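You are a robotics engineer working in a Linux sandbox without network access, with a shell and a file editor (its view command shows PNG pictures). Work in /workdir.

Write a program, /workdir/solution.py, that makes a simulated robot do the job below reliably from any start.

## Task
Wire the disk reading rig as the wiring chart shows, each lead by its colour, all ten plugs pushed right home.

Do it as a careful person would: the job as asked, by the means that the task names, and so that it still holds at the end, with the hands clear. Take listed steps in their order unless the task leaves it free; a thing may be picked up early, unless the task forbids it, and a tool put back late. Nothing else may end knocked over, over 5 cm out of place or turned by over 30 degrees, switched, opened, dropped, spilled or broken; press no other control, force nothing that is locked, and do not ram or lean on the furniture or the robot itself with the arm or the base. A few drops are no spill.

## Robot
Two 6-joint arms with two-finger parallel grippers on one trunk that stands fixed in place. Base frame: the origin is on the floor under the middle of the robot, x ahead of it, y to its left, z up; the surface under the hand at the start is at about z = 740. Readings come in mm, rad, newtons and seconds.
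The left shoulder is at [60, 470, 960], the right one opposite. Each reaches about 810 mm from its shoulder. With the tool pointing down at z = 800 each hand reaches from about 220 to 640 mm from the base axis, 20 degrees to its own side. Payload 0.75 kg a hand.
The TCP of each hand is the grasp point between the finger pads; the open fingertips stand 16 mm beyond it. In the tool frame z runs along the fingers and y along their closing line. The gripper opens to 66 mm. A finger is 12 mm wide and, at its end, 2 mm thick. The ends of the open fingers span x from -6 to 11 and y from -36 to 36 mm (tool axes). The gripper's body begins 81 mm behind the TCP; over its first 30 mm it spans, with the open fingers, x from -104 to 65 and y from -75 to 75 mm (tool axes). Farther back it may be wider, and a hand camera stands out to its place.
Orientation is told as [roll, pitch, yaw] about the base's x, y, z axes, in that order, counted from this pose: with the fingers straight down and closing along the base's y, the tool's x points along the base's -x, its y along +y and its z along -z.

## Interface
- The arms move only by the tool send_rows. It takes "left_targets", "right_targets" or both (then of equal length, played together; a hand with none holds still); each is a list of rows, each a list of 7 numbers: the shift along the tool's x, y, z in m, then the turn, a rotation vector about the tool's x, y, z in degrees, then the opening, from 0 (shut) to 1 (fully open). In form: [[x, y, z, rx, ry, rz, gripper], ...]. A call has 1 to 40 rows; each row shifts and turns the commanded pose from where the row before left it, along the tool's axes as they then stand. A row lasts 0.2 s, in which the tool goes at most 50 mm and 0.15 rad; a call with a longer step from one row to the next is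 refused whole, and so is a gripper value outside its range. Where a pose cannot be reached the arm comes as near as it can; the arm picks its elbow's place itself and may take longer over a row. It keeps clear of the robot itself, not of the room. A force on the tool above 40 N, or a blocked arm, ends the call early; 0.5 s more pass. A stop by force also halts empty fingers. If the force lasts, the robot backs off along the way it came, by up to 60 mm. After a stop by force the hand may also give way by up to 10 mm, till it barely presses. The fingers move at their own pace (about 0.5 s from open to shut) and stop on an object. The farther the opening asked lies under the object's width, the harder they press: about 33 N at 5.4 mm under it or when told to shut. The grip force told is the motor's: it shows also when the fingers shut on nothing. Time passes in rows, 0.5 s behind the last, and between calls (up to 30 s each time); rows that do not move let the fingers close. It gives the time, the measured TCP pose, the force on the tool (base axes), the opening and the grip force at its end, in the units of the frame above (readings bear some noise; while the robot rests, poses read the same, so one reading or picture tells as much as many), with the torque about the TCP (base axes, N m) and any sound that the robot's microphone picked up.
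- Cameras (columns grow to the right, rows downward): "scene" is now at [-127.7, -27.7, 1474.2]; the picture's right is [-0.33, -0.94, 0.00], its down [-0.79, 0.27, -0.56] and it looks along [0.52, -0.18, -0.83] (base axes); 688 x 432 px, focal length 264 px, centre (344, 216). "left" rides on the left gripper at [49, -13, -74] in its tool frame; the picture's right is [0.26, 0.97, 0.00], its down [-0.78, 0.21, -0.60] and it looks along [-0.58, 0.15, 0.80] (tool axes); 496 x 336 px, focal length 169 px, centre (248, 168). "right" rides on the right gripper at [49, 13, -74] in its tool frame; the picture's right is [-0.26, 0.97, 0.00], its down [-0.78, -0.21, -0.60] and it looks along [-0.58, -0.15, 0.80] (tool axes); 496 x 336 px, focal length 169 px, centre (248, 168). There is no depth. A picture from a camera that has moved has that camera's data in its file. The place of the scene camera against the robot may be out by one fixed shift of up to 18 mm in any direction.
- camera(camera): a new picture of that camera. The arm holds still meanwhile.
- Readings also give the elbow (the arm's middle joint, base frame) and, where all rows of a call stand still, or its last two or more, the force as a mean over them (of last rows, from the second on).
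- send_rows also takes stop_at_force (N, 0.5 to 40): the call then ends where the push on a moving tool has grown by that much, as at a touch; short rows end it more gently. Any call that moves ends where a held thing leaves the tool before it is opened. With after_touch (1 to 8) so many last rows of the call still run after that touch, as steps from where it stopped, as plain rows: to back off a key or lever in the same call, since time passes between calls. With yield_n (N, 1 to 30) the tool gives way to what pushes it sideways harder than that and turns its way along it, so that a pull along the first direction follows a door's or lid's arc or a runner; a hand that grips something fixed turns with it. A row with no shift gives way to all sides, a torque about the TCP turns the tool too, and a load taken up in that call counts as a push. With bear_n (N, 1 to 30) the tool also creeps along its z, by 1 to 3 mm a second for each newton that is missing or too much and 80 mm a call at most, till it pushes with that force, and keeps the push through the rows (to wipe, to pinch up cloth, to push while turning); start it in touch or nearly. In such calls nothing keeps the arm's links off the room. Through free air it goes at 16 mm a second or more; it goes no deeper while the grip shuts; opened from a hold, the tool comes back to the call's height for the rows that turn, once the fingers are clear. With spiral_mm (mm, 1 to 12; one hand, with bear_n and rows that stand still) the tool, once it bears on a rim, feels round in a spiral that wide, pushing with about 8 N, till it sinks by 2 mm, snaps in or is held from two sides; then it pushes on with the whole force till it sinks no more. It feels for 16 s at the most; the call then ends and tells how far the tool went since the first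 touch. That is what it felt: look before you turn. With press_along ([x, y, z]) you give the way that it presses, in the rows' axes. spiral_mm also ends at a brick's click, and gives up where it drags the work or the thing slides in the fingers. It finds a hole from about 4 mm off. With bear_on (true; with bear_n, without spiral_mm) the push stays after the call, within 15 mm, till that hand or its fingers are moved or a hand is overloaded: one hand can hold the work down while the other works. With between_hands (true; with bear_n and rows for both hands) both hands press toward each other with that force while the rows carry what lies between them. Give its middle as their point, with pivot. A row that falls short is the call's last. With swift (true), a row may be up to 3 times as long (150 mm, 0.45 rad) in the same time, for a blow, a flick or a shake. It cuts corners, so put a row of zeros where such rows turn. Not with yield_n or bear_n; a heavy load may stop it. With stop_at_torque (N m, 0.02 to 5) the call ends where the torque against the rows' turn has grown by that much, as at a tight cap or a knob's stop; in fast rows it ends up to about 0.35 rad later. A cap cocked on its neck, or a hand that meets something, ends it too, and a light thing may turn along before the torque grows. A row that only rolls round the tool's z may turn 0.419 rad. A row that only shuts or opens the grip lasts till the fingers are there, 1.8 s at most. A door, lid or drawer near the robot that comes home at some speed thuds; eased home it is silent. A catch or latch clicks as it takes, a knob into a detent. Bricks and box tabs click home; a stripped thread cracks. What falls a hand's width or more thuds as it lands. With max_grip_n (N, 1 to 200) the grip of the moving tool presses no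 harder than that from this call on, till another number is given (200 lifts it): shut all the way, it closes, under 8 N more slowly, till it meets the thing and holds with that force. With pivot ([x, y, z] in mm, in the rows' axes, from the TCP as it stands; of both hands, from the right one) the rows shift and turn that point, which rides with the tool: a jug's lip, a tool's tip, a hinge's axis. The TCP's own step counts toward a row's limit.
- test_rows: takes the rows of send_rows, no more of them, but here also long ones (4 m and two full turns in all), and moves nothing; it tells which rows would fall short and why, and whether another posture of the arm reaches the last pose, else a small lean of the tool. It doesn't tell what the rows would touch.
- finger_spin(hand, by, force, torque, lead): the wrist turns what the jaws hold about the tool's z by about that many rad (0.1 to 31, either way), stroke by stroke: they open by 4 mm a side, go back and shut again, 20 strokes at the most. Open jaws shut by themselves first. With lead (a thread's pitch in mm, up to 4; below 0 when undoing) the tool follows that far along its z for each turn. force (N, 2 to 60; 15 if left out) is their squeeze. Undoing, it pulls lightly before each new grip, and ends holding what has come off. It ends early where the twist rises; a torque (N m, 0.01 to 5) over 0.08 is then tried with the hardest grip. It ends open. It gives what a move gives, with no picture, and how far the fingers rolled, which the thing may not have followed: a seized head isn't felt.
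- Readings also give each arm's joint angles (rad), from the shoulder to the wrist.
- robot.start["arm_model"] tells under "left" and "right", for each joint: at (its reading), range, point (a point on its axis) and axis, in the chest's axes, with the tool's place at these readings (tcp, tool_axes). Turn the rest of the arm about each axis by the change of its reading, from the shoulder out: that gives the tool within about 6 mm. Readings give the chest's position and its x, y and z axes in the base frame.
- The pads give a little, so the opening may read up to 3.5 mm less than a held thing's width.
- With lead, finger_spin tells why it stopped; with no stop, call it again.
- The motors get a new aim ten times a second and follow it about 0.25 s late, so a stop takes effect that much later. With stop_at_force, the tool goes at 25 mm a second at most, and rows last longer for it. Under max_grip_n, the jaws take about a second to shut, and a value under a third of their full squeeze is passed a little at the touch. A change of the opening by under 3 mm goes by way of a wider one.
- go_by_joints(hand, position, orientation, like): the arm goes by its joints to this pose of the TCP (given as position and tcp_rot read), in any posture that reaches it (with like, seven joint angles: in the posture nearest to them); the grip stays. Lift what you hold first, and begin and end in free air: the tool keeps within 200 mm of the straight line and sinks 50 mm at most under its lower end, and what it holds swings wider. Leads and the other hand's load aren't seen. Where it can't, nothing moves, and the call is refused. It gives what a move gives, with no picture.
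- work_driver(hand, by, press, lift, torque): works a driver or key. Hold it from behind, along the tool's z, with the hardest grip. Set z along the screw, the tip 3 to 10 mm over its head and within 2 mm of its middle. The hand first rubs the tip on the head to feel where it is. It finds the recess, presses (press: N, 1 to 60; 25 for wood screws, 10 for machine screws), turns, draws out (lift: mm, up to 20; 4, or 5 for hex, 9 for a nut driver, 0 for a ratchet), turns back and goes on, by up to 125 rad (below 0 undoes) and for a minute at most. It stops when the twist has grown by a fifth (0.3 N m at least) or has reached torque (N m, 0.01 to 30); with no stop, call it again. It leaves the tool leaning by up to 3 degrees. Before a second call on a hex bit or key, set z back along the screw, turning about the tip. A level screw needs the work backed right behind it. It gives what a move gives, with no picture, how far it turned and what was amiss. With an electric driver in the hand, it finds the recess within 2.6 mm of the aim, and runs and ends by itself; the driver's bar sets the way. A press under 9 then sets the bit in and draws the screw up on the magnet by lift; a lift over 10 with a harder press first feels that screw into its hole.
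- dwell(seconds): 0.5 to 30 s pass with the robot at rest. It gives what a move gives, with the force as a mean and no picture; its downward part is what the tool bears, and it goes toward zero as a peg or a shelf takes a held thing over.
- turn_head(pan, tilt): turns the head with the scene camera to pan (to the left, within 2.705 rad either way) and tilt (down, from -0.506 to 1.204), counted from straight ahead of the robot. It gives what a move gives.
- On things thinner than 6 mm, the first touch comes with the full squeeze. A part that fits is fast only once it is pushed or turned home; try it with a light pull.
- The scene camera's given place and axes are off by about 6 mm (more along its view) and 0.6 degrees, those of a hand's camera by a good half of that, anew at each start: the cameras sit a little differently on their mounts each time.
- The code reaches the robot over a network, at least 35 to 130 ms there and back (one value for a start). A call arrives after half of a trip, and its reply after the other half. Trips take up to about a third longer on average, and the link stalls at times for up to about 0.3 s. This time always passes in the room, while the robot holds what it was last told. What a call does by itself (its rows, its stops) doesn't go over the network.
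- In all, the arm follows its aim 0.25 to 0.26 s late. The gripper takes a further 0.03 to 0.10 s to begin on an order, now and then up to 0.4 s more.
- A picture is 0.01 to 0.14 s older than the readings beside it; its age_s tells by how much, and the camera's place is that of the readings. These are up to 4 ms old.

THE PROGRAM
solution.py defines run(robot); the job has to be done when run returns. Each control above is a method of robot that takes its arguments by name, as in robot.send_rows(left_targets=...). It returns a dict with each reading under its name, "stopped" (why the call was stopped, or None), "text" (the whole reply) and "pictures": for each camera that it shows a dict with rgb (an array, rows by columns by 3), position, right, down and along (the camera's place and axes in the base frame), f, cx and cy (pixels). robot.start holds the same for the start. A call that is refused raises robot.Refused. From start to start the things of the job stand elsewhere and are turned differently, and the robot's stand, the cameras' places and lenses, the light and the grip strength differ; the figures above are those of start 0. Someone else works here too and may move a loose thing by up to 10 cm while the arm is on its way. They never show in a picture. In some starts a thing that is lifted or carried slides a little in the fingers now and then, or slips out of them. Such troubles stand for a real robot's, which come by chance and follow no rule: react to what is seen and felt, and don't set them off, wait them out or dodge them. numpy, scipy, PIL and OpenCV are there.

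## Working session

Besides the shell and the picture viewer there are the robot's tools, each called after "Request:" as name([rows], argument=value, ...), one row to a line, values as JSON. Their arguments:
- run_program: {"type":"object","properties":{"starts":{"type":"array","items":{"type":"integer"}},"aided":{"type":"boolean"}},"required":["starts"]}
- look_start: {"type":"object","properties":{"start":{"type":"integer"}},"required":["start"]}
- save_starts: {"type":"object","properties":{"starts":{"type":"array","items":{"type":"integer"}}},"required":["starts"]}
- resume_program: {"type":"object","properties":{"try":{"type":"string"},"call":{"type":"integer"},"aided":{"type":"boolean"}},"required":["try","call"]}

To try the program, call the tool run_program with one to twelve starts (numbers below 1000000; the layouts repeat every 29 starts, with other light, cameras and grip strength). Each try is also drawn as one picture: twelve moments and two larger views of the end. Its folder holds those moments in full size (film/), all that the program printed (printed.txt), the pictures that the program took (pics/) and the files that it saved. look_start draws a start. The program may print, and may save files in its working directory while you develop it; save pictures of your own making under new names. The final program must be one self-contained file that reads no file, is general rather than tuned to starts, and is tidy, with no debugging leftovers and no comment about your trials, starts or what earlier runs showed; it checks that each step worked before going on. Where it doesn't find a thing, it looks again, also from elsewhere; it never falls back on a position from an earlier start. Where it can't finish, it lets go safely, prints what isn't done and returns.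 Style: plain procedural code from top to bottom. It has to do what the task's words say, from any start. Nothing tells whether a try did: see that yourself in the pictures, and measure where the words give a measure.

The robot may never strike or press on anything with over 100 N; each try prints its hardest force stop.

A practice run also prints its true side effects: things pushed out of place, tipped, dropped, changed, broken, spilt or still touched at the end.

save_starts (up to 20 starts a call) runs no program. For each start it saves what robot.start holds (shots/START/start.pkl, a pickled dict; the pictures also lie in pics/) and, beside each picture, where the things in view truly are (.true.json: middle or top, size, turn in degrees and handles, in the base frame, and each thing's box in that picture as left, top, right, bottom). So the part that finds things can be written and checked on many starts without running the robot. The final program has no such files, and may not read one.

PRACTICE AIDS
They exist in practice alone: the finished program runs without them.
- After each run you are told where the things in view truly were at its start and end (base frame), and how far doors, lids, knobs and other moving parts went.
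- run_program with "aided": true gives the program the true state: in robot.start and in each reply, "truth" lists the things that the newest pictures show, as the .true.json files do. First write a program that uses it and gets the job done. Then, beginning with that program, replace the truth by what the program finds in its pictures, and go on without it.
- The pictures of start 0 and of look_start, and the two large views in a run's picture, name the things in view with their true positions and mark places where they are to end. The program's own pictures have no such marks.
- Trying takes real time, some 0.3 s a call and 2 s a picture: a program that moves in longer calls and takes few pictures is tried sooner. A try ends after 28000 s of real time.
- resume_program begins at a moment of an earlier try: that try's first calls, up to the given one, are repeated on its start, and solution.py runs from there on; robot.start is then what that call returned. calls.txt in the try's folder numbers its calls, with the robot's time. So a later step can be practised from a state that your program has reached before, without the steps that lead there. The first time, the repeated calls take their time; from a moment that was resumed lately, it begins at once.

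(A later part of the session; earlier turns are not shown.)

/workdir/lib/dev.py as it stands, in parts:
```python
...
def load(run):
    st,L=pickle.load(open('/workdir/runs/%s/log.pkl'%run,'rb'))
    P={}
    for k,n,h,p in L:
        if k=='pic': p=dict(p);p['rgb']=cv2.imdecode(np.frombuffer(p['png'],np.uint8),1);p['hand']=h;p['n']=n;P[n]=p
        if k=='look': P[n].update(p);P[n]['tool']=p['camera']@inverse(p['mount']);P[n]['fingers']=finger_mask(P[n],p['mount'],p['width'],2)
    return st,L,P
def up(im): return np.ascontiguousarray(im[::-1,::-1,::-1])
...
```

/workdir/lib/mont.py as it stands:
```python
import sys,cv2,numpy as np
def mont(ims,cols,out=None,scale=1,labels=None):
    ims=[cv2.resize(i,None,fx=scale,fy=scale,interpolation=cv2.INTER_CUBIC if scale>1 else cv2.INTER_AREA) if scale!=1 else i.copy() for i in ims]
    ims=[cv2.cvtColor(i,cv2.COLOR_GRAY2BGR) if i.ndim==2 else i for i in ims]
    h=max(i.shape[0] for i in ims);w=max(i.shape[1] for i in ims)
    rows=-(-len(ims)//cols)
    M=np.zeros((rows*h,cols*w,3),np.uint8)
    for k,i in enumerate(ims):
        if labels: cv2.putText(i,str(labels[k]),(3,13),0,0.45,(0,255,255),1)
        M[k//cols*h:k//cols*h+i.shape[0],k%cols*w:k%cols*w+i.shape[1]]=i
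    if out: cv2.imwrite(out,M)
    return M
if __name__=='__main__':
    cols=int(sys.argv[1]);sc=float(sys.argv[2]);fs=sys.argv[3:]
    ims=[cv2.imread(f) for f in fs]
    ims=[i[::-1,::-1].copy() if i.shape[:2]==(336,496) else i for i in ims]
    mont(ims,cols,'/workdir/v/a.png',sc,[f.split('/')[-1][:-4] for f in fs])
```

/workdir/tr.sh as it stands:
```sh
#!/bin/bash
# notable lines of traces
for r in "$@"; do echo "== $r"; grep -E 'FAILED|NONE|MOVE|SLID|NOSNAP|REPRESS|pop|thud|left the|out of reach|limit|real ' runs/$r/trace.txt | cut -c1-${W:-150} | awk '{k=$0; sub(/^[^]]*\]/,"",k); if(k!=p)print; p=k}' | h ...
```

Request:
run_program(starts=[10,11,16,17,36,47,19,29,12,14,15,8])

```text
start 10: the program ran to its end; ended at 474 s after 339 calls; force stops 0; side effects: none; picture: runs/016_start10/film.png
truly, at the start (base frame, mm): yellow network lead middle [319.0, 158.0, 743.0]; yellow network plug middle [386.0, 241.0, 746.0], turned -53.0 degrees; yellow network plug middle [417.0, 199.0, 746.0], turned -53.0 degrees; blue data lead middle [395.0, 48.0, 743.0]; blue data plug middle [478.0, 113.0, 745.0], turned -66.0 degrees; blue data plug middle [499.0, 65.0, 745.0], turned -66.0 degrees; grey video lead middle [371.0, -73.0, 744.0]; grey video plug middle [466.0, -27.0, 746.0], turned -78.0 degrees; grey video plug middle [476.0, -78.0, 746.0], turned -78.0 degrees; black power lead middle [334.0, -115.0, 743.0]; black power plug middle [439.0, -126.0, 746.0], turned -110.0 degrees; black power plug middle [421.0, -175.0, 746.0], turned -110.0 degrees; red power lead middle [395.0, -215.0, 743.0]; red power plug middle [502.0, -235.0, 746.0], turned -122.0 degrees; red power plug middle [475.0, -279.0, 746.0], turned -122.0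 degrees
truly, at the end (base frame, mm): yellow network lead middle [445.0, 169.0, 765.0]; yellow network plug middle [539.0, 268.0, 780.0], turned -90.0 degrees; yellow network plug middle [539.0, 70.0, 780.0], turned -90.0 degrees; blue data lead middle [437.0, 88.0, 761.0]; blue data plug middle [536.0, 144.0, 780.0], turned -90.0 degrees; blue data plug middle [535.0, 32.0, 780.0], turned -90.0 degrees; grey video lead middle [438.0, -114.0, 761.0]; grey video plug middle [535.0, -51.0, 780.0], turned -90.0 degrees; grey video plug middle [536.0, -168.0, 780.0], turned -90.0 degrees; black power lead middle [443.0, -186.0, 762.0]; black power plug middle [536.0, -97.0, 780.0], turned -90.0 degrees; black power plug middle [537.0, -278.0, 780.0], turned -91.0 degrees; red power lead middle [437.0, -275.0, 761.0]; red power plug middle [537.0, -218.0, 780.0], turned -90.0 degrees; red power plug middle [537.0, -312.0, 780.0], turned -90.0 degrees
All ten plugs are home.

start 11: the program ran to its end; ended at 439 s after 310 calls; force stops 0; side effects: none; picture: runs/016_start11/film.png
truly, at the start (base frame, mm): yellow network lead middle [260.0, 215.0, 743.0]; yellow network plug middle [363.0, 185.0, 746.0], turned -120.0 degrees; yellow network plug middle [337.0, 140.0, 746.0], turned -120.0 degrees; blue data lead middle [297.0, 68.0, 743.0]; blue data plug middle [402.0, 62.0, 745.0], turned -108.0 degrees; blue data plug middle [387.0, 12.0, 745.0], turned -108.0 degrees; grey video lead middle [347.0, -141.0, 744.0]; grey video plug middle [425.0, -71.0, 746.0], turned -63.0 degrees; grey video plug middle [449.0, -117.0, 746.0], turned -63.0 degrees; black power lead middle [348.0, -189.0, 744.0]; black power plug middle [451.0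, -169.0, 746.0], turned -94.0 degrees; black power plug middle [449.0, -223.0, 746.0], turned -94.0 degrees; red power lead middle [340.0, -352.0, 743.0]; red power plug middle [427.0, -293.0, 746.0], turned -70.0 degrees; red power plug middle [445.0, -342.0, 746.0], turned -70.0 degrees
truly, at the end (base frame, mm): yellow network lead middle [395.0, 119.0, 764.0]; yellow network plug middle [488.0, 218.0, 780.0], turned -90.0 degrees; yellow network plug middle [489.0, 20.0, 780.0], turned -90.0 degrees; blue data lead middle [387.0, 38.0, 761.0]; blue data plug middle [485.0, 94.0, 780.0], turned -90.0 degrees; blue data plug middle [485.0, -18.0, 780.0], turned -90.0 degrees; grey video lead middle [387.0, -160.0, 762.0]; grey video plug middle [485.0, -101.0, 780.0], turned -90.0 degrees; grey video plug middle [486.0, -218.0, 780.0], turned -90.0 degrees; black power lead middle [393.0, -236.0, 763.0]; black power plug middle [487.0, -147.0, 780.0], turned -90.0 degrees; black power plug middle [487.0, -328.0, 780.0], turned -90.0 degrees; red power lead middle [387.0, -315.0, 761.0]; red power plug middle [487.0, -268.0, 780.0], turned -90.0 degrees; red power plug middle [487.0, -362.0, 780.0], turned -90.0 degrees
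All ten plugs are home.

start 16: the program ran to its end; ended at 545 s after 379 calls; force stops 0; side effects: none; picture: runs/016_start16/film.png
truly, at the start (base frame, mm): yellow network lead middle [286.0, 185.0, 743.0]; yellow network plug middle [388.0, 150.0, 746.0], turned -123.0 degrees; yellow network plug middle [359.0, 106.0, 746.0], turned -123.0 degrees; blue data lead middle [297.0, 30.0, 743.0]; blue data plug middle [401.0, 44.0, 745.0], turned -96.0 degrees; blue data plug middle [395.0, -7.0, 745.0], turned -96.0 degrees; grey video lead middle [254.0, -58.0, 743.0]; grey video plug middle [359.0, -59.0, 746.0], turned -105.0 degrees; grey video plug middle [346.0, -109.0, 746.0], turned -105.0 degrees; black power lead middle [252.0, -186.0, 743.0]; black power plug middle [358.0, -186.0, 746.0], turned -104.0 degrees; black power plug middle [345.0, -236.0, 746.0], turned -104.0 degrees; red power lead middle [289.0, -373.0, 743.0]; red power plug middle [374.0, -311.0, 746.0], turned -69.0 degrees; red power plug middle [393.0, -360.0, 746.0], turned -69.0 degrees; wiring chart middle [700.0, 42.0, 906.0], turned -91.0 degrees
truly, at the end (base frame, mm): yellow network lead middle [345.0, 120.0, 766.0]; yellow network plug middle [439.0, 218.0, 780.0], turned -90.0 degrees; yellow network plug middle [439.0, 20.0, 780.0], turned -90.0 degrees; blue data lead middle [337.0, 38.0, 761.0]; blue data plug middle [435.0, 94.0, 780.0], turned -90.0 degrees; blue data plug middle [435.0, -18.0, 780.0], turned -90.0 degrees; grey video lead middle [336.0, -160.0, 764.0]; grey video plug middle [435.0, -101.0, 780.0], turned -90.0 degrees; grey video plug middle [435.0, -218.0, 780.0], turned -90.0 degrees; black power lead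 middle [343.0, -237.0, 765.0]; black power plug middle [437.0, -147.0, 780.0], turned -90.0 degrees; black power plug middle [437.0, -328.0, 780.0], turned -91.0 degrees; red power lead middle [337.0, -315.0, 761.0]; red power plug middle [437.0, -268.0, 781.0], turned -90.0 degrees; red power plug middle [437.0, -362.0, 780.0], turned -90.0 degrees
All ten plugs are home.

start 17: the program ran to its end; ended at 425 s after 306 calls; force stops 0; side effects: none; picture: runs/016_start17/film.png
truly, at the start (base frame, mm): yellow network lead middle [324.0, 220.0, 743.0]; yellow network plug middle [431.0, 219.0, 746.0], turned -105.0 degrees; yellow network plug middle [418.0, 169.0, 746.0], turned -105.0 degrees; blue data lead middle [303.0, 38.0, 743.0]; blue data plug middle [380.0, 106.0, 745.0], turned -65.0 degrees; blue data plug middle [408.0, 60.0, 745.0], turned -64.0 degrees; grey video lead middle [302.0, 5.0, 745.0]; grey video plug middle [410.0, 8.0, 746.0], turned -102.0 degrees; grey video plug middle [394.0, -41.0, 746.0], turned -103.0 degrees; black power lead middle [352.0, -152.0, 743.0]; black power plug middle [457.0, -144.0, 746.0], turned -100.0 degrees; black power plug middle [448.0, -195.0, 746.0], turned -100.0 degrees; red power lead middle [350.0, -300.0, 743.0]; red power plug middle [455.0, -291.0, 746.0], turned -99.0 degrees; red power plug middle [447.0, -342.0, 746.0], turned -99.0 degrees; wiring chart middle [746.0, -55.0, 906.0], turned -87.0 degrees
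truly, at the end (base frame, mm): yellow network lead middle [395.0, 169.0, 765.0]; yellow network plug middle [489.0, 268.0, 780.0], turned -90.0 degrees; yellow network plug middle [489.0, 70.0, 780.0], turned -90.0 degrees; blue data lead middle [387.0, 88.0, 760.0]; blue data plug middle [486.0, 144.0, 780.0], turned -90.0 degrees; blue data plug middle [486.0, 32.0, 780.0], turned -90.0 degrees; grey video lead middle [386.0, -110.0, 763.0]; grey video plug middle [486.0, -51.0, 780.0], turned -90.0 degrees; grey video plug middle [485.0, -168.0, 780.0], turned -90.0 degrees; black power lead middle [393.0, -187.0, 764.0]; black power plug middle [487.0, -97.0, 780.0], turned -90.0 degrees; black power plug middle [487.0, -278.0, 780.0], turned -90.0 degrees; red power lead middle [387.0, -265.0, 761.0]; red power plug middle [487.0, -218.0, 780.0], turned -90.0 degrees; red power plug middle [487.0, -312.0, 780.0], turned -90.0 degrees
All ten plugs are home.

start 36: the program ran to its end; ended at 592 s after 439 calls; force stops 0; side effects: none; picture: runs/016_start36/film.png
truly, at the start (base frame, mm): yellow network lead middle [350.0, 179.0, 744.0]; yellow network plug middle [459.0, 210.0, 746.0], turned -87.0 degrees; yellow network plug middle [449.0, 153.0, 747.0], turned -88.0 degrees; blue data lead middle [363.0, 98.0, 744.0]; blue data plug middle [461.0, 111.0, 745.0], turned -99.0 degrees; blue data plug middle [466.0, 62.0, 745.0], turned -98.0 degrees; grey video lead middle [363.0, -94.0, 743.0]; grey video plug middle [435.0, -18.0, 746.0], turned -58.0 degrees; grey video plug middle [463.0, -62.0, 746.0], turned -58.0 degrees; black power lead middle [354.0, -192.0, 744.0]; black power plug middle [455.0, -157.0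, 746.0], turned -84.0 degrees; black power plug middle [457.0, -208.0, 746.0], turned -86.0 degrees; red power lead middle [383.0, -264.0, 743.0]; red power plug middle [489.0, -256.0, 746.0], turned -99.0 degrees; red power plug middle [479.0, -307.0, 746.0], turned -100.0 degrees
truly, at the end (base frame, mm): yellow network lead middle [449.0, 167.0, 759.0]; yellow network plug middle [539.0, 268.0, 780.0], turned -90.0 degrees; yellow network plug middle [539.0, 70.0, 780.0], turned -90.0 degrees; blue data lead middle [437.0, 88.0, 760.0]; blue data plug middle [535.0, 144.0, 780.0], turned -90.0 degrees; blue data plug middle [535.0, 32.0, 780.0], turned -90.0 degrees; grey video lead middle [436.0, -109.0, 762.0]; grey video plug middle [535.0, -51.0, 779.0], turned -90.0 degrees; grey video plug middle [535.0, -168.0, 780.0], turned -90.0 degrees; black power lead middle [443.0, -187.0, 764.0]; black power plug middle [537.0, -97.0, 780.0], turned -90.0 degrees; black power plug middle [537.0, -278.0, 780.0], turned -90.0 degrees; red power lead middle [437.0, -265.0, 761.0]; red power plug middle [537.0, -218.0, 780.0], turned -90.0 degrees; red power plug middle [537.0, -312.0, 780.0], turned -90.0 degrees
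All ten plugs are home.

start 47: the program ran to its end; ended at 631 s after 437 calls; force stops 0; side effects: none; picture: runs/016_start47/film.png
truly, at the start (base frame, mm): yellow network lead middle [372.0, 306.0, 743.0]; yellow network plug middle [478.0, 322.0, 746.0], turned -95.0 degrees; yellow network plug middle [473.0, 270.0, 746.0], turned -95.0 degrees; blue data lead middle [373.0, 145.0, 744.0]; blue data plug middle [466.0, 201.0, 745.0], turned -74.0 degrees; blue data plug middle [473.0, 150.0, 745.0], turned -72.0 degrees; grey video lead middle [385.0, 118.0, 743.0]; grey video plug middle [489.0, 99.0, 746.0], turned -114.0 degrees; grey video plug middle [467.0, 52.0, 746.0], turned -115.0 degrees; black power lead middle [349.0, -38.0, 745.0]; black power plug middle [436.0, 2.0, 746.0], turned -89.0 degrees; black power plug middle [437.0, -50.0, 746.0], turned -89.0 degrees; red power lead middle [273.0, -109.0, 740.0]; red power plug middle [368.0, -64.0, 746.0], turned -79.0 degrees; red power plug middle [378.0, -115.0, 746.0], turned -79.0 degrees
truly, at the end (base frame, mm): yellow network lead middle [445.0, 269.0, 765.0]; yellow network plug middle [539.0, 368.0, 780.0], turned -90.0 degrees; yellow network plug middle [539.0, 170.0, 780.0], turned -90.0 degrees; blue data lead middle [437.0, 188.0, 761.0]; blue data plug middle [535.0, 244.0, 780.0], turned -90.0 degrees; blue data plug middle [536.0, 132.0, 780.0], turned -90.0 degrees; grey video lead middle [436.0, -10.0, 763.0]; grey video plug middle [535.0, 49.0, 780.0], turned -90.0 degrees; grey video plug middle [535.0, -68.0, 780.0], turned -90.0 degrees; black power lead middle [451.0, -58.0, 755.0]; black power plug middle [537.0, 3.0, 780.0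], turned -90.0 degrees; black power plug middle [506.0, -158.0, 746.0], turned 178.0 degrees; red power lead middle [437.0, -164.0, 761.0]; red power plug middle [537.0, -118.0, 780.0], turned -91.0 degrees; red power plug middle [537.0, -212.0, 780.0], turned -90.0 degrees; pink t-shirt middle [427.0, -606.0, 768.0], its own corners (two of the hem, then the upper outer ends) [[364.0, -588.0, 742.0], [393.0, -675.0, 742.0], [423.0, -702.0, 741.0], [383.0, -524.0, 741.0]], the middle of its top edge [527.0, -627.0, 742.0], 20% lying open
Not done: black plug in supply 19 V

start 19: the program ran to its end; ended at 462 s after 324 calls; force stops 0; side effects: none; picture: runs/016_start19/film.png
truly, at the start (base frame, mm): yellow network lead middle [297.0, 268.0, 743.0]; yellow network plug middle [404.0, 261.0, 746.0], turned -108.0 degrees; yellow network plug middle [388.0, 211.0, 746.0], turned -108.0 degrees; blue data lead middle [351.0, 96.0, 743.0]; blue data plug middle [436.0, 158.0, 745.0], turned -68.0 degrees; blue data plug middle [455.0, 110.0, 745.0], turned -68.0 degrees; grey video lead middle [345.0, -30.0, 743.0]; grey video plug middle [449.0, -12.0, 746.0], turned -95.0 degrees; grey video plug middle [445.0, -64.0, 746.0], turned -95.0 degrees; black power lead middle [271.0, -127.0, 744.0]; black power plug middle [367.0, -86.0, 746.0], turned -81.0 degrees; black power plug middle [376.0, -137.0, 746.0], turned -81.0 degrees; red power lead middle [315.0, -179.0, 743.0]; red power plug middle [414.0, -216.0, 746.0], turned -125.0 degrees; red power plug middle [384.0, -259.0, 746.0], turned -125.0 degrees
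truly, at the end (base frame, mm): yellow network lead middle [395.0, 169.0, 765.0]; yellow network plug middle [488.0, 268.0, 780.0], turned -90.0 degrees; yellow network plug middle [488.0, 70.0, 780.0], turned -90.0 degrees; blue data lead middle [387.0, 88.0, 760.0]; blue data plug middle [485.0, 144.0, 780.0], turned -90.0 degrees; blue data plug middle [486.0, 32.0, 780.0], turned -90.0 degrees; grey video lead middle [387.0, -110.0, 762.0]; grey video plug middle [485.0, -51.0, 780.0], turned -90.0 degrees; grey video plug middle [485.0, -168.0, 780.0], turned -90.0 degrees; black power lead middle [393.0, -188.0, 763.0]; black power plug middle [487.0, -97.0, 780.0], turned -88.0 degrees; black power plug middle [487.0, -278.0, 780.0], turned -90.0 degrees; red power lead middle [387.0, -265.0, 760.0]; red power plug middle [487.0, -218.0, 780.0], turned -90.0 degrees; red power plug middle [487.0, -312.0, 780.0], turned -90.0 degrees
All ten plugs are home.

start 29: the program ran to its end; ended at 910 s after 659 calls; force stops 0; side effects: none; picture: runs/016_start29/film.png
truly, at the start (base frame, mm): yellow network lead middle [325.0, 156.0, 743.0]; yellow network plug middle [409.0, 222.0, 746.0], turned -66.0 degrees; yellow network plug middle [430.0, 175.0, 746.0], turned -65.0 degrees; blue data lead middle [266.0, 102.0, 744.0]; blue data plug middle [371.0, 109.0, 745.0], turned -99.0 degrees; blue data plug middle [362.0, 57.0, 745.0], turned -101.0 degrees; grey video lead middle [353.0, -65.0, 746.0]; grey video plug middle [432.0, 6.0, 746.0], turned -62.0 degrees; grey video plug middle [457.0, -39.0, 746.0], turned -62.0 degrees; black power lead middle [299.0, -75.0, 743.0]; black power plug middle [401.0, -101.0,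 746.0], turned -119.0 degrees; black power plug middle [376.0, -147.0, 746.0], turned -119.0 degrees; red power lead middle [290.0, -202.0, 743.0]; red power plug middle [388.0, -241.0, 746.0], turned -126.0 degrees; red power plug middle [357.0, -283.0, 746.0], turned -126.0 degrees
truly, at the end (base frame, mm): yellow network lead middle [396.0, 167.0, 765.0]; yellow network plug middle [489.0, 268.0, 780.0], turned -90.0 degrees; yellow network plug middle [489.0, 70.0, 780.0], turned -90.0 degrees; blue data lead middle [387.0, 88.0, 760.0]; blue data plug middle [485.0, 144.0, 780.0], turned -90.0 degrees; blue data plug middle [485.0, 32.0, 780.0], turned -90.0 degrees; grey video lead middle [385.0, -107.0, 765.0]; grey video plug middle [485.0, -51.0, 780.0], turned -90.0 degrees; grey video plug middle [485.0, -168.0, 780.0], turned -90.0 degrees; black power lead middle [379.0, -220.0, 760.0]; black power plug middle [455.0, -196.0, 751.0], turned -122.0 degrees; black power plug middle [486.0, -278.0, 780.0], turned -92.0 degrees; red power lead middle [387.0, -265.0, 760.0]; red power plug middle [487.0, -218.0, 780.0], turned -90.0 degrees; red power plug middle [487.0, -312.0, 780.0], turned -90.0 degrees
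Not done: black plug in computer 19 V

start 12: the program ran to its end; ended at 412 s after 296 calls; force stops 0; side effects: none; picture: runs/016_start12/film.png
truly, at the start (base frame, mm): yellow network lead middle [322.0, 352.0, 743.0]; yellow network plug middle [425.0, 324.0, 746.0], turned -119.0 degrees; yellow network plug middle [400.0, 279.0, 746.0], turned -119.0 degrees; blue data lead middle [321.0, 95.0, 743.0]; blue data plug middle [406.0, 157.0, 745.0], turned -68.0 degrees; blue data plug middle [425.0, 109.0, 745.0], turned -70.0 degrees; grey video lead middle [321.0, 35.0, 745.0]; grey video plug middle [423.0, 54.0, 746.0], turned -96.0 degrees; grey video plug middle [421.0, 2.0, 746.0], turned -93.0 degrees; black power lead middle [346.0, -105.0, 743.0]; black power plug middle [438.0, -54.0, 746.0], turned -76.0 degrees; black power plug middle [451.0, -105.0, 746.0], turned -75.0 degrees; red power lead middle [285.0, -154.0, 744.0]; red power plug middle [390.0, -164.0, 746.0], turned -110.0 degrees; red power plug middle [373.0, -213.0, 746.0], turned -110.0 degrees
truly, at the end (base frame, mm): yellow network lead middle [395.0, 218.0, 765.0]; yellow network plug middle [489.0, 318.0, 780.0], turned -90.0 degrees; yellow network plug middle [489.0, 120.0, 780.0], turned -90.0 degrees; blue data lead middle [387.0, 138.0, 759.0]; blue data plug middle [486.0, 194.0, 780.0], turned -90.0 degrees; blue data plug middle [485.0, 82.0, 779.0], turned -90.0 degrees; grey video lead middle [386.0, -60.0, 763.0]; grey video plug middle [485.0, -1.0, 780.0], turned -90.0 degrees; grey video plug middle [485.0, -118.0, 780.0], turned -90.0 degrees; black power lead middle [393.0, -138.0, 764.0]; black power plug middle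 [487.0, -47.0, 780.0], turned -90.0 degrees; black power plug middle [487.0, -228.0, 780.0], turned -90.0 degrees; red power lead middle [387.0, -215.0, 761.0]; red power plug middle [487.0, -168.0, 780.0], turned -90.0 degrees; red power plug middle [487.0, -262.0, 780.0], turned -90.0 degrees; pink t-shirt middle [377.0, -656.0, 768.0], its own corners (two of the hem, then the upper outer ends) [[314.0, -638.0, 742.0], [343.0, -725.0, 742.0], [373.0, -752.0, 741.0], [333.0, -574.0, 741.0]], the middle of its top edge [477.0, -677.0, 742.0], 20% lying open
All ten plugs are home.

start 14: the program ran to its end; ended at 778 s after 535 calls; force stops 0; side effects: none; picture: runs/016_start14/film.png
truly, at the start (base frame, mm): yellow network lead middle [309.0, 260.0, 744.0]; yellow network plug middle [395.0, 323.0, 746.0], turned -66.0 degrees; yellow network plug middle [417.0, 274.0, 747.0], turned -69.0 degrees; blue data lead middle [388.0, 209.0, 743.0]; blue data plug middle [486.0, 246.0, 745.0], turned -84.0 degrees; blue data plug middle [492.0, 194.0, 745.0], turned -84.0 degrees; grey video lead middle [374.0, 53.0, 743.0]; grey video plug middle [450.0, 125.0, 746.0], turned -66.0 degrees; grey video plug middle [475.0, 78.0, 746.0], turned -58.0 degrees; black power lead middle [391.0, 42.0, 744.0]; black power plug middle [490.0, 9.0, 746.0], turned -124.0 degrees; black power plug middle [460.0, -41.0, 746.0], turned -127.0 degrees; red power lead middle [367.0, -176.0, 743.0]; red power plug middle [462.0, -130.0, 746.0], turned -78.0 degrees; red power plug middle [472.0, -180.0, 746.0], turned -78.0 degrees
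truly, at the end (base frame, mm): yellow network lead middle [445.0, 268.0, 765.0]; yellow network plug middle [538.0, 368.0, 780.0], turned -90.0 degrees; yellow network plug middle [538.0, 170.0, 780.0], turned -90.0 degrees; blue data lead middle [437.0, 188.0, 760.0]; blue data plug middle [536.0, 244.0, 780.0], turned -90.0 degrees; blue data plug middle [536.0, 132.0, 780.0], turned -90.0 degrees; grey video lead middle [439.0, -10.0, 760.0]; grey video plug middle [535.0, 49.0, 780.0], turned -90.0 degrees; grey video plug middle [535.0, -68.0, 780.0], turned -89.0 degrees; black power lead middle [469.0, -98.0, 772.0]; black power plug middle [536.0, 2.0, 780.0], turned -87.0 degrees; black power plug middle [537.0, -178.0, 780.0], turned -91.0 degrees; red power lead middle [437.0, -165.0, 761.0]; red power plug middle [537.0, -118.0, 780.0], turned -90.0 degrees; red power plug middle [537.0, -212.0, 780.0], turned -90.0 degrees; pink t-shirt middle [427.0, -606.0, 768.0], its own corners (two of the hem, then the upper outer ends) [[364.0, -588.0, 742.0], [393.0, -675.0, 742.0], [423.0, -702.0, 741.0], [383.0, -524.0, 741.0]], the middle of its top edge [527.0, -627.0, 742.0], 20% lying open
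All ten plugs are home.

start 15: the program ran to its end; ended at 535 s after 367 calls; force stops 0; side effects: none; picture: runs/016_start15/film.png
truly, at the start (base frame, mm): yellow network lead middle [299.0, 206.0, 744.0]; yellow network plug middle [401.0, 246.0, 746.0], turned -83.0 degrees; yellow network plug middle [403.0, 196.0, 747.0], turned -80.0 degrees; blue data lead middle [326.0, 136.0, 744.0]; blue data plug middle [429.0, 157.0, 745.0], turned -93.0 degrees; blue data plug middle [427.0, 105.0, 745.0], turned -94.0 degrees; grey video lead middle [299.0, -43.0, 743.0]; grey video plug middle [384.0, 18.0, 746.0], turned -69.0 degrees; grey video plug middle [403.0, -30.0, 746.0], turned -69.0 degrees; black power lead middle [343.0, -84.0, 744.0]; black power plug middle [448.0, -72.0, 746.0], turned -98.0 degrees; black power plug middle [441.0, -124.0, 746.0], turned -98.0 degrees; red power lead middle [329.0, -297.0, 743.0]; red power plug middle [417.0, -239.0, 746.0], turned -71.0 degrees; red power plug middle [434.0, -288.0, 746.0], turned -71.0 degrees
truly, at the end (base frame, mm): yellow network lead middle [400.0, 166.0, 758.0]; yellow network plug middle [489.0, 268.0, 780.0], turned -90.0 degrees; yellow network plug middle [489.0, 70.0, 780.0], turned -90.0 degrees; blue data lead middle [387.0, 88.0, 761.0]; blue data plug middle [485.0, 144.0, 780.0], turned -90.0 degrees; blue data plug middle [485.0, 32.0, 780.0], turned -91.0 degrees; grey video lead middle [402.0, -111.0, 769.0]; grey video plug middle [485.0, -168.0, 780.0], turned -90.0 degrees; grey video plug middle [485.0, -51.0, 781.0], turned -90.0 degrees; black power lead middle [393.0, -185.0, 765.0]; black power plug middle [487.0, -97.0,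 780.0], turned -90.0 degrees; black power plug middle [487.0, -278.0, 780.0], turned -91.0 degrees; red power lead middle [387.0, -265.0, 761.0]; red power plug middle [487.0, -218.0, 780.0], turned -90.0 degrees; red power plug middle [487.0, -312.0, 780.0], turned -90.0 degrees
All ten plugs are home.

start 8: the program ran to its end; ended at 403 s after 281 calls; force stops 0; side effects: none; picture: runs/016_start8/film.png
truly, at the start (base frame, mm): yellow network lead middle [296.0, 224.0, 743.0]; yellow network plug middle [391.0, 275.0, 746.0], turned -76.0 degrees; yellow network plug middle [403.0, 224.0, 746.0], turned -76.0 degrees; blue data lead middle [333.0, 111.0, 743.0]; blue data plug middle [437.0, 131.0, 745.0], turned -94.0 degrees; blue data plug middle [434.0, 79.0, 745.0], turned -93.0 degrees; grey video lead middle [292.0, -58.0, 743.0]; grey video plug middle [381.0, -3.0, 746.0], turned -73.0 degrees; grey video plug middle [397.0, -52.0, 746.0], turned -73.0 degrees; black power lead middle [289.0, -153.0, 743.0]; black power plug middle [378.0, -96.0, 746.0], turned -72.0 degrees; black power plug middle [394.0, -146.0, 746.0], turned -72.0 degrees; red power lead middle [265.0, -299.0, 743.0]; red power plug middle [344.0, -229.0, 746.0], turned -63.0 degrees; red power plug middle [368.0, -275.0, 746.0], turned -63.0 degrees; wiring chart middle [756.0, 53.0, 906.0], turned -86.0 degrees
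truly, at the end (base frame, mm): yellow network lead middle [395.0, 169.0, 765.0]; yellow network plug middle [488.0, 268.0, 780.0], turned -90.0 degrees; yellow network plug middle [488.0, 70.0, 780.0], turned -91.0 degrees; blue data lead middle [387.0, 88.0, 761.0]; blue data plug middle [485.0, 144.0, 780.0], turned -90.0 degrees; blue data plug middle [485.0, 32.0, 780.0], turned -90.0 degrees; grey video lead middle [386.0, -109.0, 763.0]; grey video plug middle [486.0, -51.0, 780.0], turned -90.0 degrees; grey video plug middle [485.0, -168.0, 780.0], turned -90.0 degrees; black power lead middle [393.0, -188.0, 764.0]; black power plug middle [487.0, -97.0, 780.0], turned -90.0 degrees; black power plug middle [487.0, -278.0, 780.0], turned -90.0 degrees; red power lead middle [387.0, -265.0, 761.0]; red power plug middle [487.0, -218.0, 780.0], turned -90.0 degrees; red power plug middle [487.0, -312.0, 780.0], turned -90.0 degrees
All ten plugs are home.
```

```bash
cd /workdir && N=45 W=150 ./tr.sh 016_start47 016_start29 016_start14
```

```text
== 016_start47
[103 160s] choose_grip NONE
[103 160s] choose_move black MOVE [ -40.4 -252.9 -91.4] NONE
[105 164s] choose_grip NONE
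[105 164s] choose_move grey MOVE [-63.9 -37.9 -22.1] L tilt 30 back 15 [ -70. -157.9 -20. ]
[169 283s] push screen VIDEO from [-1.3 0.3 -0. ] to [-6.9 2.3 -1. ] [-6.5 5.2 2.9] 19.80 R NOSNAP
[211 344s] choose_move yellow MOVE [-66.6 185.1 -4.1] L tilt 10 back 15 [-90. 200.1 -4.1]
[323 497s] choose_grip NONE
[323 497s] choose_move black MOVE [ -40.4 -252.7 -91.6] NONE
[361 540s] choose_grip NONE
[361 540s] choose_move black MOVE [ -40.3 -252.6 -91.1] NONE
[399 584s] choose_grip NONE
[399 584s] choose_move black MOVE [ -40.4 -252.8 -91.4] NONE
[437 631s] real 1329 cpu 103
== 016_start29
[110 163s] choose_grip NONE
[110 163s] choose_move grey MOVE [-11.3 12.2 65.9] R tilt 30 back 128 [-70. -47.8 0. ]
[118 184s]   REPLY heard: pop
[130 198s] choose_grip NONE
[130 198s] choose_move black MOVE [-88. -42.8 34.3] R tilt 10 back 55 [-90. -72.8 34.3]
[145 219s] choose_grip NONE
[145 219s] choose_move black MOVE [-89.6 -71.5 38.9] R tilt 10 back 55 [ -70. -101.5 20. ]
[159 243s] choose_grip NONE
[159 243s] choose_move black MOVE [ -69.5 -104.5 19.1] R tilt 20 back 55 [ -70. -134.5 19.1]
[174 264s] choose_grip NONE
[174 264s] choose_move black MOVE [ -68.8 -140.1 13.9] R tilt 20 back 55 [ -70. -170.1 0. ]
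[189 285s] choose_grip NONE
[189 285s] choose_move black MOVE [ -69.3 -171. -1.2] R tilt 20 back 49 [ -90. -111. -1.2]
[204 306s] choose_grip NONE
[204 306s] choose_move black MOVE [ -81.9 -107.5 12.6] R tilt 20 back 49 [ -90. -137.5 12.6]
[219 327s] choose_grip NONE
[219 327s] choose_move black MOVE [ -85.6 -144.8 5.3] R tilt 20 back 49 [-110. -174.8 0. ]
[234 348s] choose_grip NONE
[234 348s] choose_move black MOVE [-107. -179.1 -2.4] R tilt 20 back 49 [-110. -104.1 0. ]
[249 368s] choose_grip NONE
[249 368s] choose_move grey MOVE [-104.5 -58.5 49.9] R tilt 10 back 11 [ -70. -133.5 0. ]
[261 390s] reach FAILED R [ -83.5 -133.5 18.6 0. -10.2 0. ] [4.9 3.7 8.7] [ 1.9 -0.6 14.6] 19.90
[295 436s] choose_move black MOVE [ -57.5 -100.5 41.9] NONE
[300 442s] grip grey FAILED width 34.90 (1.00, 0.31) q [ 1.7 -0.6 0.4]
[306 450s] choose_move black MOVE [ -57.4 -101. 42.5] NONE
[309 454s] grip grey FAILED width 36.80 (1.00, 0.34) q [ 1.7 -0.6 0.5]
[312 457s] choose_move grey MOVE [ -23.6 -114.4 15.2] R tilt 20 back 87 [-90. -84.4 0. ]
[332 490s] grip grey FAILED width 42.40 (1.00, 0.35) q [ 1.7 -0.6 0.5]
[340 500s] grip grey FAILED width 36.50 (1.00, 0.33) q [ 1.7 -0.6 0.5]
[343 504s] choose_move grey MOVE [-36.1 -87.5 18.3] R tilt 20 back 87 [ -70. -147.5 18.3]
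[358 525s] choose_grip NONE
[358 525s] choose_move grey MOVE [ -57.7 -181.6 -20.1] R tilt 20 back 87 [ -70. -106.6 -20.1]
[378 558s] choose_move yellow MOVE [-59.6 192.2 23.8] L tilt 20 back 15 [-110. 192.2 23.8]
[526 752s] choose_grip NONE
[526 752s] choose_move black MOVE [-73.4 -82.7 36.3] NONE
[587 825s] choose_grip NONE
[587 825s] choose_move black MOVE [ -31.2 -185.9 -29. ] NONE
[625 869s] choose_grip NONE
[625 869s] choose_move black MOVE [ -31.4 -185.9 -29.1] NONE
[659 910s] real 1888 cpu 172
== 016_start14
[129 191s] choose_grip NONE
[129 191s] choose_move grey MOVE [-82.1 -57.8 51.8] NONE
[133 199s] choose_move grey MOVE [-86.4 45.4 41.1] L tilt 20 back 15 [-90. 15.4 41.1]
[277 396s] choose_grip NONE
[277 396s] choose_move grey MOVE [-80.3 -54.8 49.3] R tilt 20 back 75 [ -70. -129.8 20. ]
[286 413s] reach FAILED R [-143.6 -161.7 25.5 4.7 -19.6 28.7] [10.4 5.6 12.7] [12.4 11.6 -0.9] 3.60
[320 462s] choose_grip NONE
[320 462s] choose_move grey MOVE [-81.1 -74.3 46.7] R tilt 30 back 51 [ -70. -134.3 20. ]
[332 489s] reach FAILED R [-125.9 -154.6 25.3 4.9 -29.5 19.6] [ 7.8 6. 13. ] [12.6 12.2 -2.3] 4.00
[336 495s] choose_grip NONE
[336 495s] choose_move grey MOVE [-75.4 -85.3 43.9] R tilt 10 back 63 [ -70. -130.3 43.9]
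[345 510s] reach FAILED R [-115. -178.6 24.4 4.9 -9.3 55. ] [4.6 7.9 9.5] [12. 12.9 -1.8] 3.20
[350 517s] choose_grip NONE
[350 517s] choose_move grey MOVE [-78.2 -92.1 46.2] R tilt 20 back 63 [ -70. -137.1 20. ]
[359 535s]   REPLY heard: pop
[403 597s] check_hold [-4.1 -0.1 -1.7 0.1 0.8 0.2] SLID [3.7 4.2 3.9 3.8 3.3 4.1]
[412 615s] choose_grip NONE
[412 615s] choose_move grey MOVE [-85.6 -77.7 63.6] R tilt 20 back 57 [ -70. -122.7 45. ]
[496 730s] push computer 19 V from [10.7 -0.5 -0.2] to [ 2.2 0.8 -1.5] [-6.2 -0.8 12.1] 11.00 R NOSNAP
[501 736s] press_home REPRESS computer 19 V True
[535 778s] real 1659 cpu 124
```

```bash
cd /workdir && N=18 W=140 ./tr.sh 016_start10 016_start11 016_start16 016_start17 016_start36 016_start19 016_start12 016_start15 016_start8
```

```text
== 016_start10
[64 95s] choose_move grey MOVE [-54.4 -60.1 11.1] R tilt 20 back 15 [-110. -60.1 0. ]
[152 218s] choose_grip NONE
[152 218s] choose_move grey MOVE [ -57.5 -127.7 -24.7] R tilt 10 back 86 [ -90. -142.7 0. ]
[167 242s] choose_move grey MOVE [-102.5 -202.9 -58.6] R tilt 20 back 80 [ -90. -172.9 -45. ]
[339 474s] real 1143 cpu 80
== 016_start11
[64 100s] choose_move grey MOVE [-32.6 -46.6 23.8] R tilt 20 back 15 [-110. -61.6 0. ]
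[149 218s] choose_grip NONE
[149 218s] choose_move grey MOVE [ -61.9 -129.6 -18.1] R tilt 10 back 87 [ -90. -144.6 0. ]
[310 438s] real 1051 cpu 72
== 016_start16
[149 228s] check_hold [-4. -0.2 0.7 -0. -0.4 -0.1] SLID [8.1 8.6 6.4 8.6 6.2 8.6]
[187 282s] choose_move yellow MOVE [-81.4 167. -33.1] L tilt 10 back 15 [-110. 182. -20.]
[273 403s] plug_in computer NET FAILED
[344 502s] push computer NET from [12.3 -0.4 -0.4] to [ 0.4 0.9 -0.9] [-18.1 -21.4 7.4] 12.90 R NOSNAP
[349 507s] press_home REPRESS computer NET True
[379 545s] real 1252 cpu 81
== 016_start17
[18 30s] choose_move black MOVE [ -38.3 -181.4 -9.3] R tilt 20 back 15 [ -70. -166.4 -9.3]
[306 424s] real 1029 cpu 69
== 016_start36
[18 31s] choose_move black MOVE [ -79.1 -192.5 4.2] R tilt 20 back 15 [-110. -177.5 4.2]
[83 122s] choose_move grey MOVE [-72.3 -41.4 30.1] R tilt 20 back 15 [-110. -56.4 20. ]
[124 180s] choose_move black MOVE [ -97.1 -194.9 -43.3] R tilt 20 back 49 [ -90. -164.9 -43.3]
[224 316s] push computer VIDEO from [ 6.4 1. -0.5] to [-0.8 0.8 -5.1] [-6. -0.7 10.2] 20.20 R NOSNAP
[228 320s] press_home REPRESS computer VIDEO False
[239 335s] push computer VIDEO from [ 6.2 -0.1 -2. ] to [ 0.5 0.5 -0.2] [-7.1 -0.7 9.5] 20.00 R NOSNAP
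[243 339s] press_home REPRESS computer VIDEO True
[320 439s] choose_grip NONE
[320 439s] choose_move yellow MOVE [-25.2 196.4 11.5] NONE
[356 483s] choose_grip NONE
[356 483s] choose_move yellow MOVE [-25.2 196.8 9.9] NONE
[439 592s] real 1371 cpu 99
== 016_start19
[88 132s] choose_move grey MOVE [-36.1 -49.1 -2.9] R tilt 20 back 15 [ -70. -139.1 0. ]
[144 230s] push computer VIDEO from [-1.1 -1.3 -0.8] to [-6.9 3. -3.8] [-8.5 9.8 4.7] 20.00 R NOSNAP
[324 462s] real 1111 cpu 69
== 016_start12
[296 412s] real 959 cpu 64
== 016_start15
[87 132s] choose_move grey MOVE [-80.8 -53. 39.9] R tilt 10 back 57 [-110. -38. 39.9]
[103 158s] choose_move grey MOVE [-108.9 -51.4 52.2] R tilt 10 back 51 [ -90. -126.4 52.2]
[132 202s] plug_in computer 19 V FAILED
[136 210s] reach FAILED R [ -95. -141.3 18.7 3.3 -14.7 25.2] [1.9 2.2 9. ] [-1.1 -3.9 14.7] 10.70
[158 239s] check_hold [-2.8 -0.2 2.3 -0.1 -2.4 0.3] SLID [6.8 7.8 7.6 7.8 7. 7.7]
[303 447s] check_hold [-3.6 0.5 1.5 0.2 17.2 0.3] SLID [4.2 6.3 8.8 3.5 5.9 3.7]
[303 447s] plug_in computer NET FAILED
[328 484s] check_hold [-3.8 0.6 1.8 -0. 15.9 0. ] SLID [3.1 4. 6.5 3. 4. 3.6]
[367 535s] real 1327 cpu 79
== 016_start8
[281 403s] real 946 cpu 56
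```

```bash
cd /workdir && cat seg.sh && W=170 ./seg.sh 016_start47 55 106 'look|settle|REPLY' && cat lib/dev.py
```

```text
#!/bin/bash
awk -v a=$2 -v b=$3 '{n=substr($1,2)+0; if(n>=a&&n<=b)print}' runs/$1/trace.txt | grep -vE "${4:-  look|lying_plugs}" | cut -c1-${W:-170}
[58 88s]   UNLOCATED R [-175.6 -156. 20.7 16.6 -23.7 69.8] jump [-0.1 0. 0. -0.1 -0. 0. ]
[60 90s] grip red [-0.7 0. -0.2 0. 0.3 0. ] width 12.50 (1.00, 0.85) q [1.8 0.6 0.3]
[65 99s] check_hold [-1.4 0.4 1.1 0.3 -0.7 0.5]  [9.7 9.7 9.9 9.6 8.8 9.9]
[69 107s] push screen 12 V from [-2.4 -0.7 -0.4] to [ 1.7 -0.6 -2.1] [-2.8 -3.3 3.3] 12.50 R 
[69 107s] plug_in screen 12 V OK
[72 111s] in_socket screen 12 V [ 0.4 0.2 0. -0.2 0.3 -1.2] (1.00, 0.96)
[74 113s] lying_plugs pic74 black (([-89.3 -66.3 53.9], 0.55))
[76 115s] lying_plugs pic76 black (([-89.2 -66.4 53.9], 0.55), ([ -20.8 -272.5 -83. ], 0.49))
[76 115s] survey black 2 (([-89.3 -66.3 53.9], pic74, cover 0, 15), ([ -20.8 -272.5 -83. ], pic76, cover 0, 0)) 
[76 115s] lying_plugs pic74 grey (([-67. -38.3 -24.2], 0.61), ([-45.2 8.7 -24.4], 0.58))
[76 115s] lying_plugs pic76 grey (([-45.3 8.6 -24.9], 0.63), ([-68.5 -37.9 -24.1], 0.62))
[76 115s] lying_plugs pic74 blue (([-63. 68.5 17.5], 0.64))
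[76 115s] lying_plugs pic76 blue (([-62.9 68.5 17.4], 0.60), ([-69.6 119.7 16.5], 0.25))
[76 115s] choose_grip black R tilt 39 back 21 open 25 lift 2.0 [-89.3 -66.3 53.9] computer 19 V
[78 124s] in_socket computer 19 V empty (1.00, 0.00)
[78 124s] lying_plugs pic78 grey (([-43.6 7.6 -25.6], 0.61), ([-62. -37. -20.3], 0.42))
[78 124s] lying_plugs pic78 blue (([-62.9 68.4 17.3], 0.61), ([-69.9 119.4 15.7], 0.40))
[85 134s] grip black [-0.1 0. -0.2 0. -0.3 0. ] width 10.90 (1.00, 0.70) q [1.5 0.1 0.1]
[90 142s] check_hold [ 0.2 -0. -0.1 0.1 0.1 -0.2]  [6.2 6.3 6.2 5.8 5.9 6. ]
[94 150s] push computer 19 V from [-1.2 -1.5 -0.9] to [ 3.5 -0. -0.6] [-3.6 -5. 3.8] 10.80 R 
[94 150s] plug_in computer 19 V OK
[97 153s] in_socket computer 19 V [ 1.1 -0.6 0. -0.1 0.2 -0.8] (1.00, 0.85)
[103 160s] lying_plugs pic103 black (([ -40.4 -252.9 -91.4], 0.52))
[103 160s] survey black 1 (([ -40.4 -252.9 -91.4], pic103, cover 0, 0)) 
[103 160s] lying_plugs pic103 grey (([-68.1 -38. -24.8], 0.44), ([-43.1 7.1 -26.3], 0.25))
[103 160s] choose_grip NONE
[103 160s] choose_move black MOVE [ -40.4 -252.9 -91.4] NONE
[105 164s] lying_plugs pic105 grey (([-46.5 9. -24.9], 0.60), ([-63.9 -37.9 -22.1], 0.50))
[105 164s] survey grey 2 (([-46.5 9. -24.9], pic105, cover 0, 0), ([-63.9 -37.9 -22.1], pic105, cover 0, 0)) 
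[105 164s] choose_grip NONE
[105 164s] choose_move grey MOVE [-63.9 -37.9 -22.1] L tilt 30 back 15 [ -70. -157.9 -20. ]
import glob,sys,pickle,json,time
sys.path.insert(0,'/workdir/lib')
for _f in sorted(glob.glob('/workdir/src/*.py')): exec(compile(open(_f).read(),_f,'exec'))
from mont import mont
from plot import plot
np.set_printoptions(suppress=True,precision=2,linewidth=170)
def rd(r,h): return pose(r[h+'_position'],Rotation.from_euler('xyz',r[h+'_tcp_rot']).as_matrix()@np.diag([-1.,1,-1]))
def six(T): return np.r_[T[:3,3],np.degrees(turn_vector(T))]
def load(run):
    st,L=pickle.load(open('/workdir/runs/%s/log.pkl'%run,'rb'))
    P={}
    for k,n,h,p in L:
        if k=='pic': p=dict(p);p['rgb']=cv2.imdecode(np.frombuffer(p['png'],np.uint8),1);p['hand']=h;p['n']=n;P[n]=p
        if k=='look': P[n].update(p);P[n]['tool']=p['camera']@inverse(p['mount']);P[n]['fingers']=finger_mask(P[n],p['mount'],p['width'],2)
    return st,L,P
def up(im): return np.ascontiguousarray(im[::-1,::-1,::-1])
def crop(p,T,c,size=80,k=3,img=None,extra=()):
    u=np.round(project(p,apply(inverse(p['camera'])@T,(-16,0,0))))
    im=cv2.resize(cv2.getRectSubPix(p['rgb'] if img is None else img,(size+1,size+1),tuple(map(float,u))),None,fx=k,fy=k,interpolation=cv2.INTER_CUBIC)
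    for TT,col in [(T,(255,0,255))]+[(e,(0,255,0)) for e in extra]:
        o=outline_points(p,TT,plug_parts(c))[0][::2];o=o[~behind_fingers(p,apply(TT,o))]
        for q in project(p,apply(inverse(p['camera'])@TT,np.r_[o,[(PLUGS[c][4],0,0)]])): cv2.circle(im,tuple(map(int,(q-u+size/2+.5)*k)),int(k>3),col,-1)
    return up(im)
```

```bash
cd /workdir && W=170 ./seg.sh 016_start29 55 131 'look|settle|lying'
```

```text
[57 86s]   REPLY the right tool went since the first touch: [6.2, 0.1, 0.6] | heard: snap | stopped in row 2 (right hand): sank
[57 86s] push supply 12 V from [-2. -1.2 -0. ] to [0.1 0.1 0.9] [-3.3 -0.4 5.6] 10.70 R 
[57 86s] plug_in supply 12 V OK
[60 90s] in_socket supply 12 V [ 0.4 -0.2 0. 0. 0.1 -0.5] (1.00, 0.97)
[64 94s] survey black 2 (([-87.1 -91.5 -28.7], pic64, cover 0, 6), ([-112. -137. -28.8], pic62, cover 0, 2)) 
[64 94s] choose_grip black R tilt 24 back 15 open 25 lift 2.0 [-87.1 -91.5 -28.7] computer 19 V
[66 100s] in_socket computer 19 V empty (1.00, 0.05)
[73 108s] grip black [1.2 0. 0.1 0. 0. 0. ] width 10.90 (1.00, 0.82) q [ 1.4 -0.5 1. ]
[78 114s] check_hold [ 0.2 -0.2 0.6 -0.1 -0.2 0.1]  [6.7 6.6 6.6 6.7 6.7 6. ]
[82 122s]   REPLY the right tool went since the first touch: [6.1, 0.2, 0.5] | heard: snap | stopped in row 2 (right hand): sank
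[82 122s] push computer 19 V from [-2.9 -1.5 -0.5] to [ 0.3 -0.2 -0.3] [-2.7 -2.7 3. ] 10.70 R 
[82 122s] plug_in computer 19 V OK
[85 125s] in_socket computer 19 V [ 0.2 0.4 0. -0. 0.2 0.4] (1.00, 0.78)
[87 126s] survey black 1 (([-111.5 -137.3 -25. ], pic87, cover 0, 2)) 
[87 126s] choose_grip black R tilt 24 back 15 open 19 lift 4.7 [-111.5 -137.3 -25. ] supply 19 V
[89 130s] in_socket supply 19 V empty (1.00, 0.13)
[96 138s] grip black [-1.1 0. -1.1 0. 0.3 0. ] width 10.70 (1.00, 0.85) q [ 1.7 -0.6 0.9]
[101 145s] check_hold [ 0. -0.3 2. -0.2 -4.2 0.2]  [6.3 7. 6.2 7.2 6.7 7.1]
[105 157s]   REPLY the right tool went since the first touch: [8.8, 0.3, 0.9] | heard: snap | stopped in row 2 (right hand): sank
[105 157s] push supply 19 V from [-2. -0.5 0. ] to [ 0.3 0.2 -0.1] [-3.7 -0.3 7. ] 10.70 R 
[105 157s] plug_in supply 19 V OK
[108 160s] in_socket supply 19 V [ 0.3 -0.1 0. 0. 0. -0.7] (1.00, 0.97)
[110 163s] survey grey 2 (([-48.5 34.2 61. ], pic110, cover 0, 15), ([-11.3 12.2 65.9], pic110, cover 12, 15)) 
[110 163s] choose_grip NONE
[110 163s] choose_move grey MOVE [-11.3 12.2 65.9] R tilt 30 back 128 [-70. -47.8 0. ]
[116 177s] grip grey [ 1. 1.6 -0.3 0.2 -0.1 0. ] width 2.50 (0.93, 0.97) q [1.8 0.7 0.4]
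[118 184s]   REPLY heard: pop
[119 186s] set_down
[120 187s]   FORCE R [-4. -4.2 15.5]
[124 193s] in_socket computer 19 V empty (1.00, 0.00)
[126 194s] in_socket computer 19 V empty (1.00, 0.03)
[128 196s] in_socket computer 19 V empty (0.89, 0.01)
[130 198s] survey black 1 (([-88. -42.8 34.3], pic130, cover 0, 2)) 
[130 198s] choose_grip NONE
[130 198s] choose_move black MOVE [-88. -42.8 34.3] R tilt 10 back 55 [-90. -72.8 34.3]
```

```bash
cd /workdir && cat lib/mont.py | head -20; cat > s1.py <<'E'
exec(open('lib/dev.py').read())
run=sys.argv[1]; st,L,P=load(run)
ns=[int(a) for a in sys.argv[2:]]
ims=[]
for n in ns:
    k=min(P,key=lambda m:abs(m-n)); im=up(P[k]['rgb']) if P[k]['hand']!='scene' else cv2.resize(P[k]['rgb'][...,::-1],(496,336))
    cv2.putText(im,str(k),(5,20),0,0.7,(255,255,255),2); ims.append(im)
while len(ims)%3 and len(ims)>2: ims.append(ims[0]*0)
c=min(3,len(ims))
M=np.vstack([np.hstack(ims[i:i+c]) for i in range(0,len(ims),c)])
if len(ims)<3: M=cv2.resize(M,None,fx=1.6,fy=1.6,interpolation=cv2.INTER_CUBIC)
cv2.imwrite('v/a.png',M)
E
python3 s1.py 016_start47 16 38 50 76 103 323; W=170 ./seg.sh 016_start47 10 56 'look|settle|REPLY|lying'
```

```text
import sys,cv2,numpy as np
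def mont(ims,cols,out=None,scale=1,labels=None):
    ims=[cv2.resize(i,None,fx=scale,fy=scale,interpolation=cv2.INTER_CUBIC if scale>1 else cv2.INTER_AREA) if scale!=1 else i.copy() for i in ims]
    ims=[cv2.cvtColor(i,cv2.COLOR_GRAY2BGR) if i.ndim==2 else i for i in ims]
    h=max(i.shape[0] for i in ims);w=max(i.shape[1] for i in ims)
    rows=-(-len(ims)//cols)
    M=np.zeros((rows*h,cols*w,3),np.uint8)
    for k,i in enumerate(ims):
        if labels: cv2.putText(i,str(labels[k]),(3,13),0,0.45,(0,255,255),1)
        M[k//cols*h:k//cols*h+i.shape[0],k%cols*w:k%cols*w+i.shape[1]]=i
    if out: cv2.imwrite(out,M)
    return M
if __name__=='__main__':
    cols=int(sys.argv[1]);sc=float(sys.argv[2]);fs=sys.argv[3:]
    ims=[cv2.imread(f) for f in fs]
    ims=[i[::-1,::-1].copy() if i.shape[:2]==(336,496) else i for i in ims]
    mont(ims,cols,'/workdir/v/a.png',sc,[f.split('/')[-1][:-4] for f in fs])
[10 17s] fit_mount [ 47. 9.8 -72.4 -25.4 -33.4 100.8] 0.86
[12 23s] find_rig [558.8 102. 740. 0. 0. 0. ] 0.90
[22 35s] survey red 2 (([-168.8 -146.5 11.7], pic22, cover 0, 8), ([-158.5 -197.7 11.5], pic22, cover 0, 15)) 
[22 35s] choose_grip red R tilt 21 back 15 open 19 lift 2.0 [-158.5 -197.7 11.5] supply 12 V
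[24 40s] in_socket supply 12 V empty (1.00, 0.00)
[31 48s] grip red [ 0.2 0. -0.3 0. 0.1 0. ] width 10.80 (1.00, 0.99) q [ 1.8 -0.6 0.5]
[36 55s] check_hold [ 0.2 -0.2 1.2 0. -0.5 0.2]  [9.9 9.8 9.8 9.7 9.8 9.7]
[40 63s] push supply 12 V from [-2.4 -0.6 -0.2] to [ 1.1 -0.2 0.2] [-2.8 1. 7.8] 10.80 R 
[40 63s] plug_in supply 12 V OK
[43 66s] in_socket supply 12 V [ 0.9 -0.2 0. 0.2 0.1 -0.9] (1.00, 0.98)
[51 75s] survey red 1 (([-169.3 -140. 74.8], pic51, cover 0, 15)) 
[51 75s] choose_grip red R tilt 27 back 15 open 25 lift 2.0 [-169.3 -140. 74.8] screen 12 V
[53 79s] in_socket screen 12 V empty (1.00, 0.00)
```

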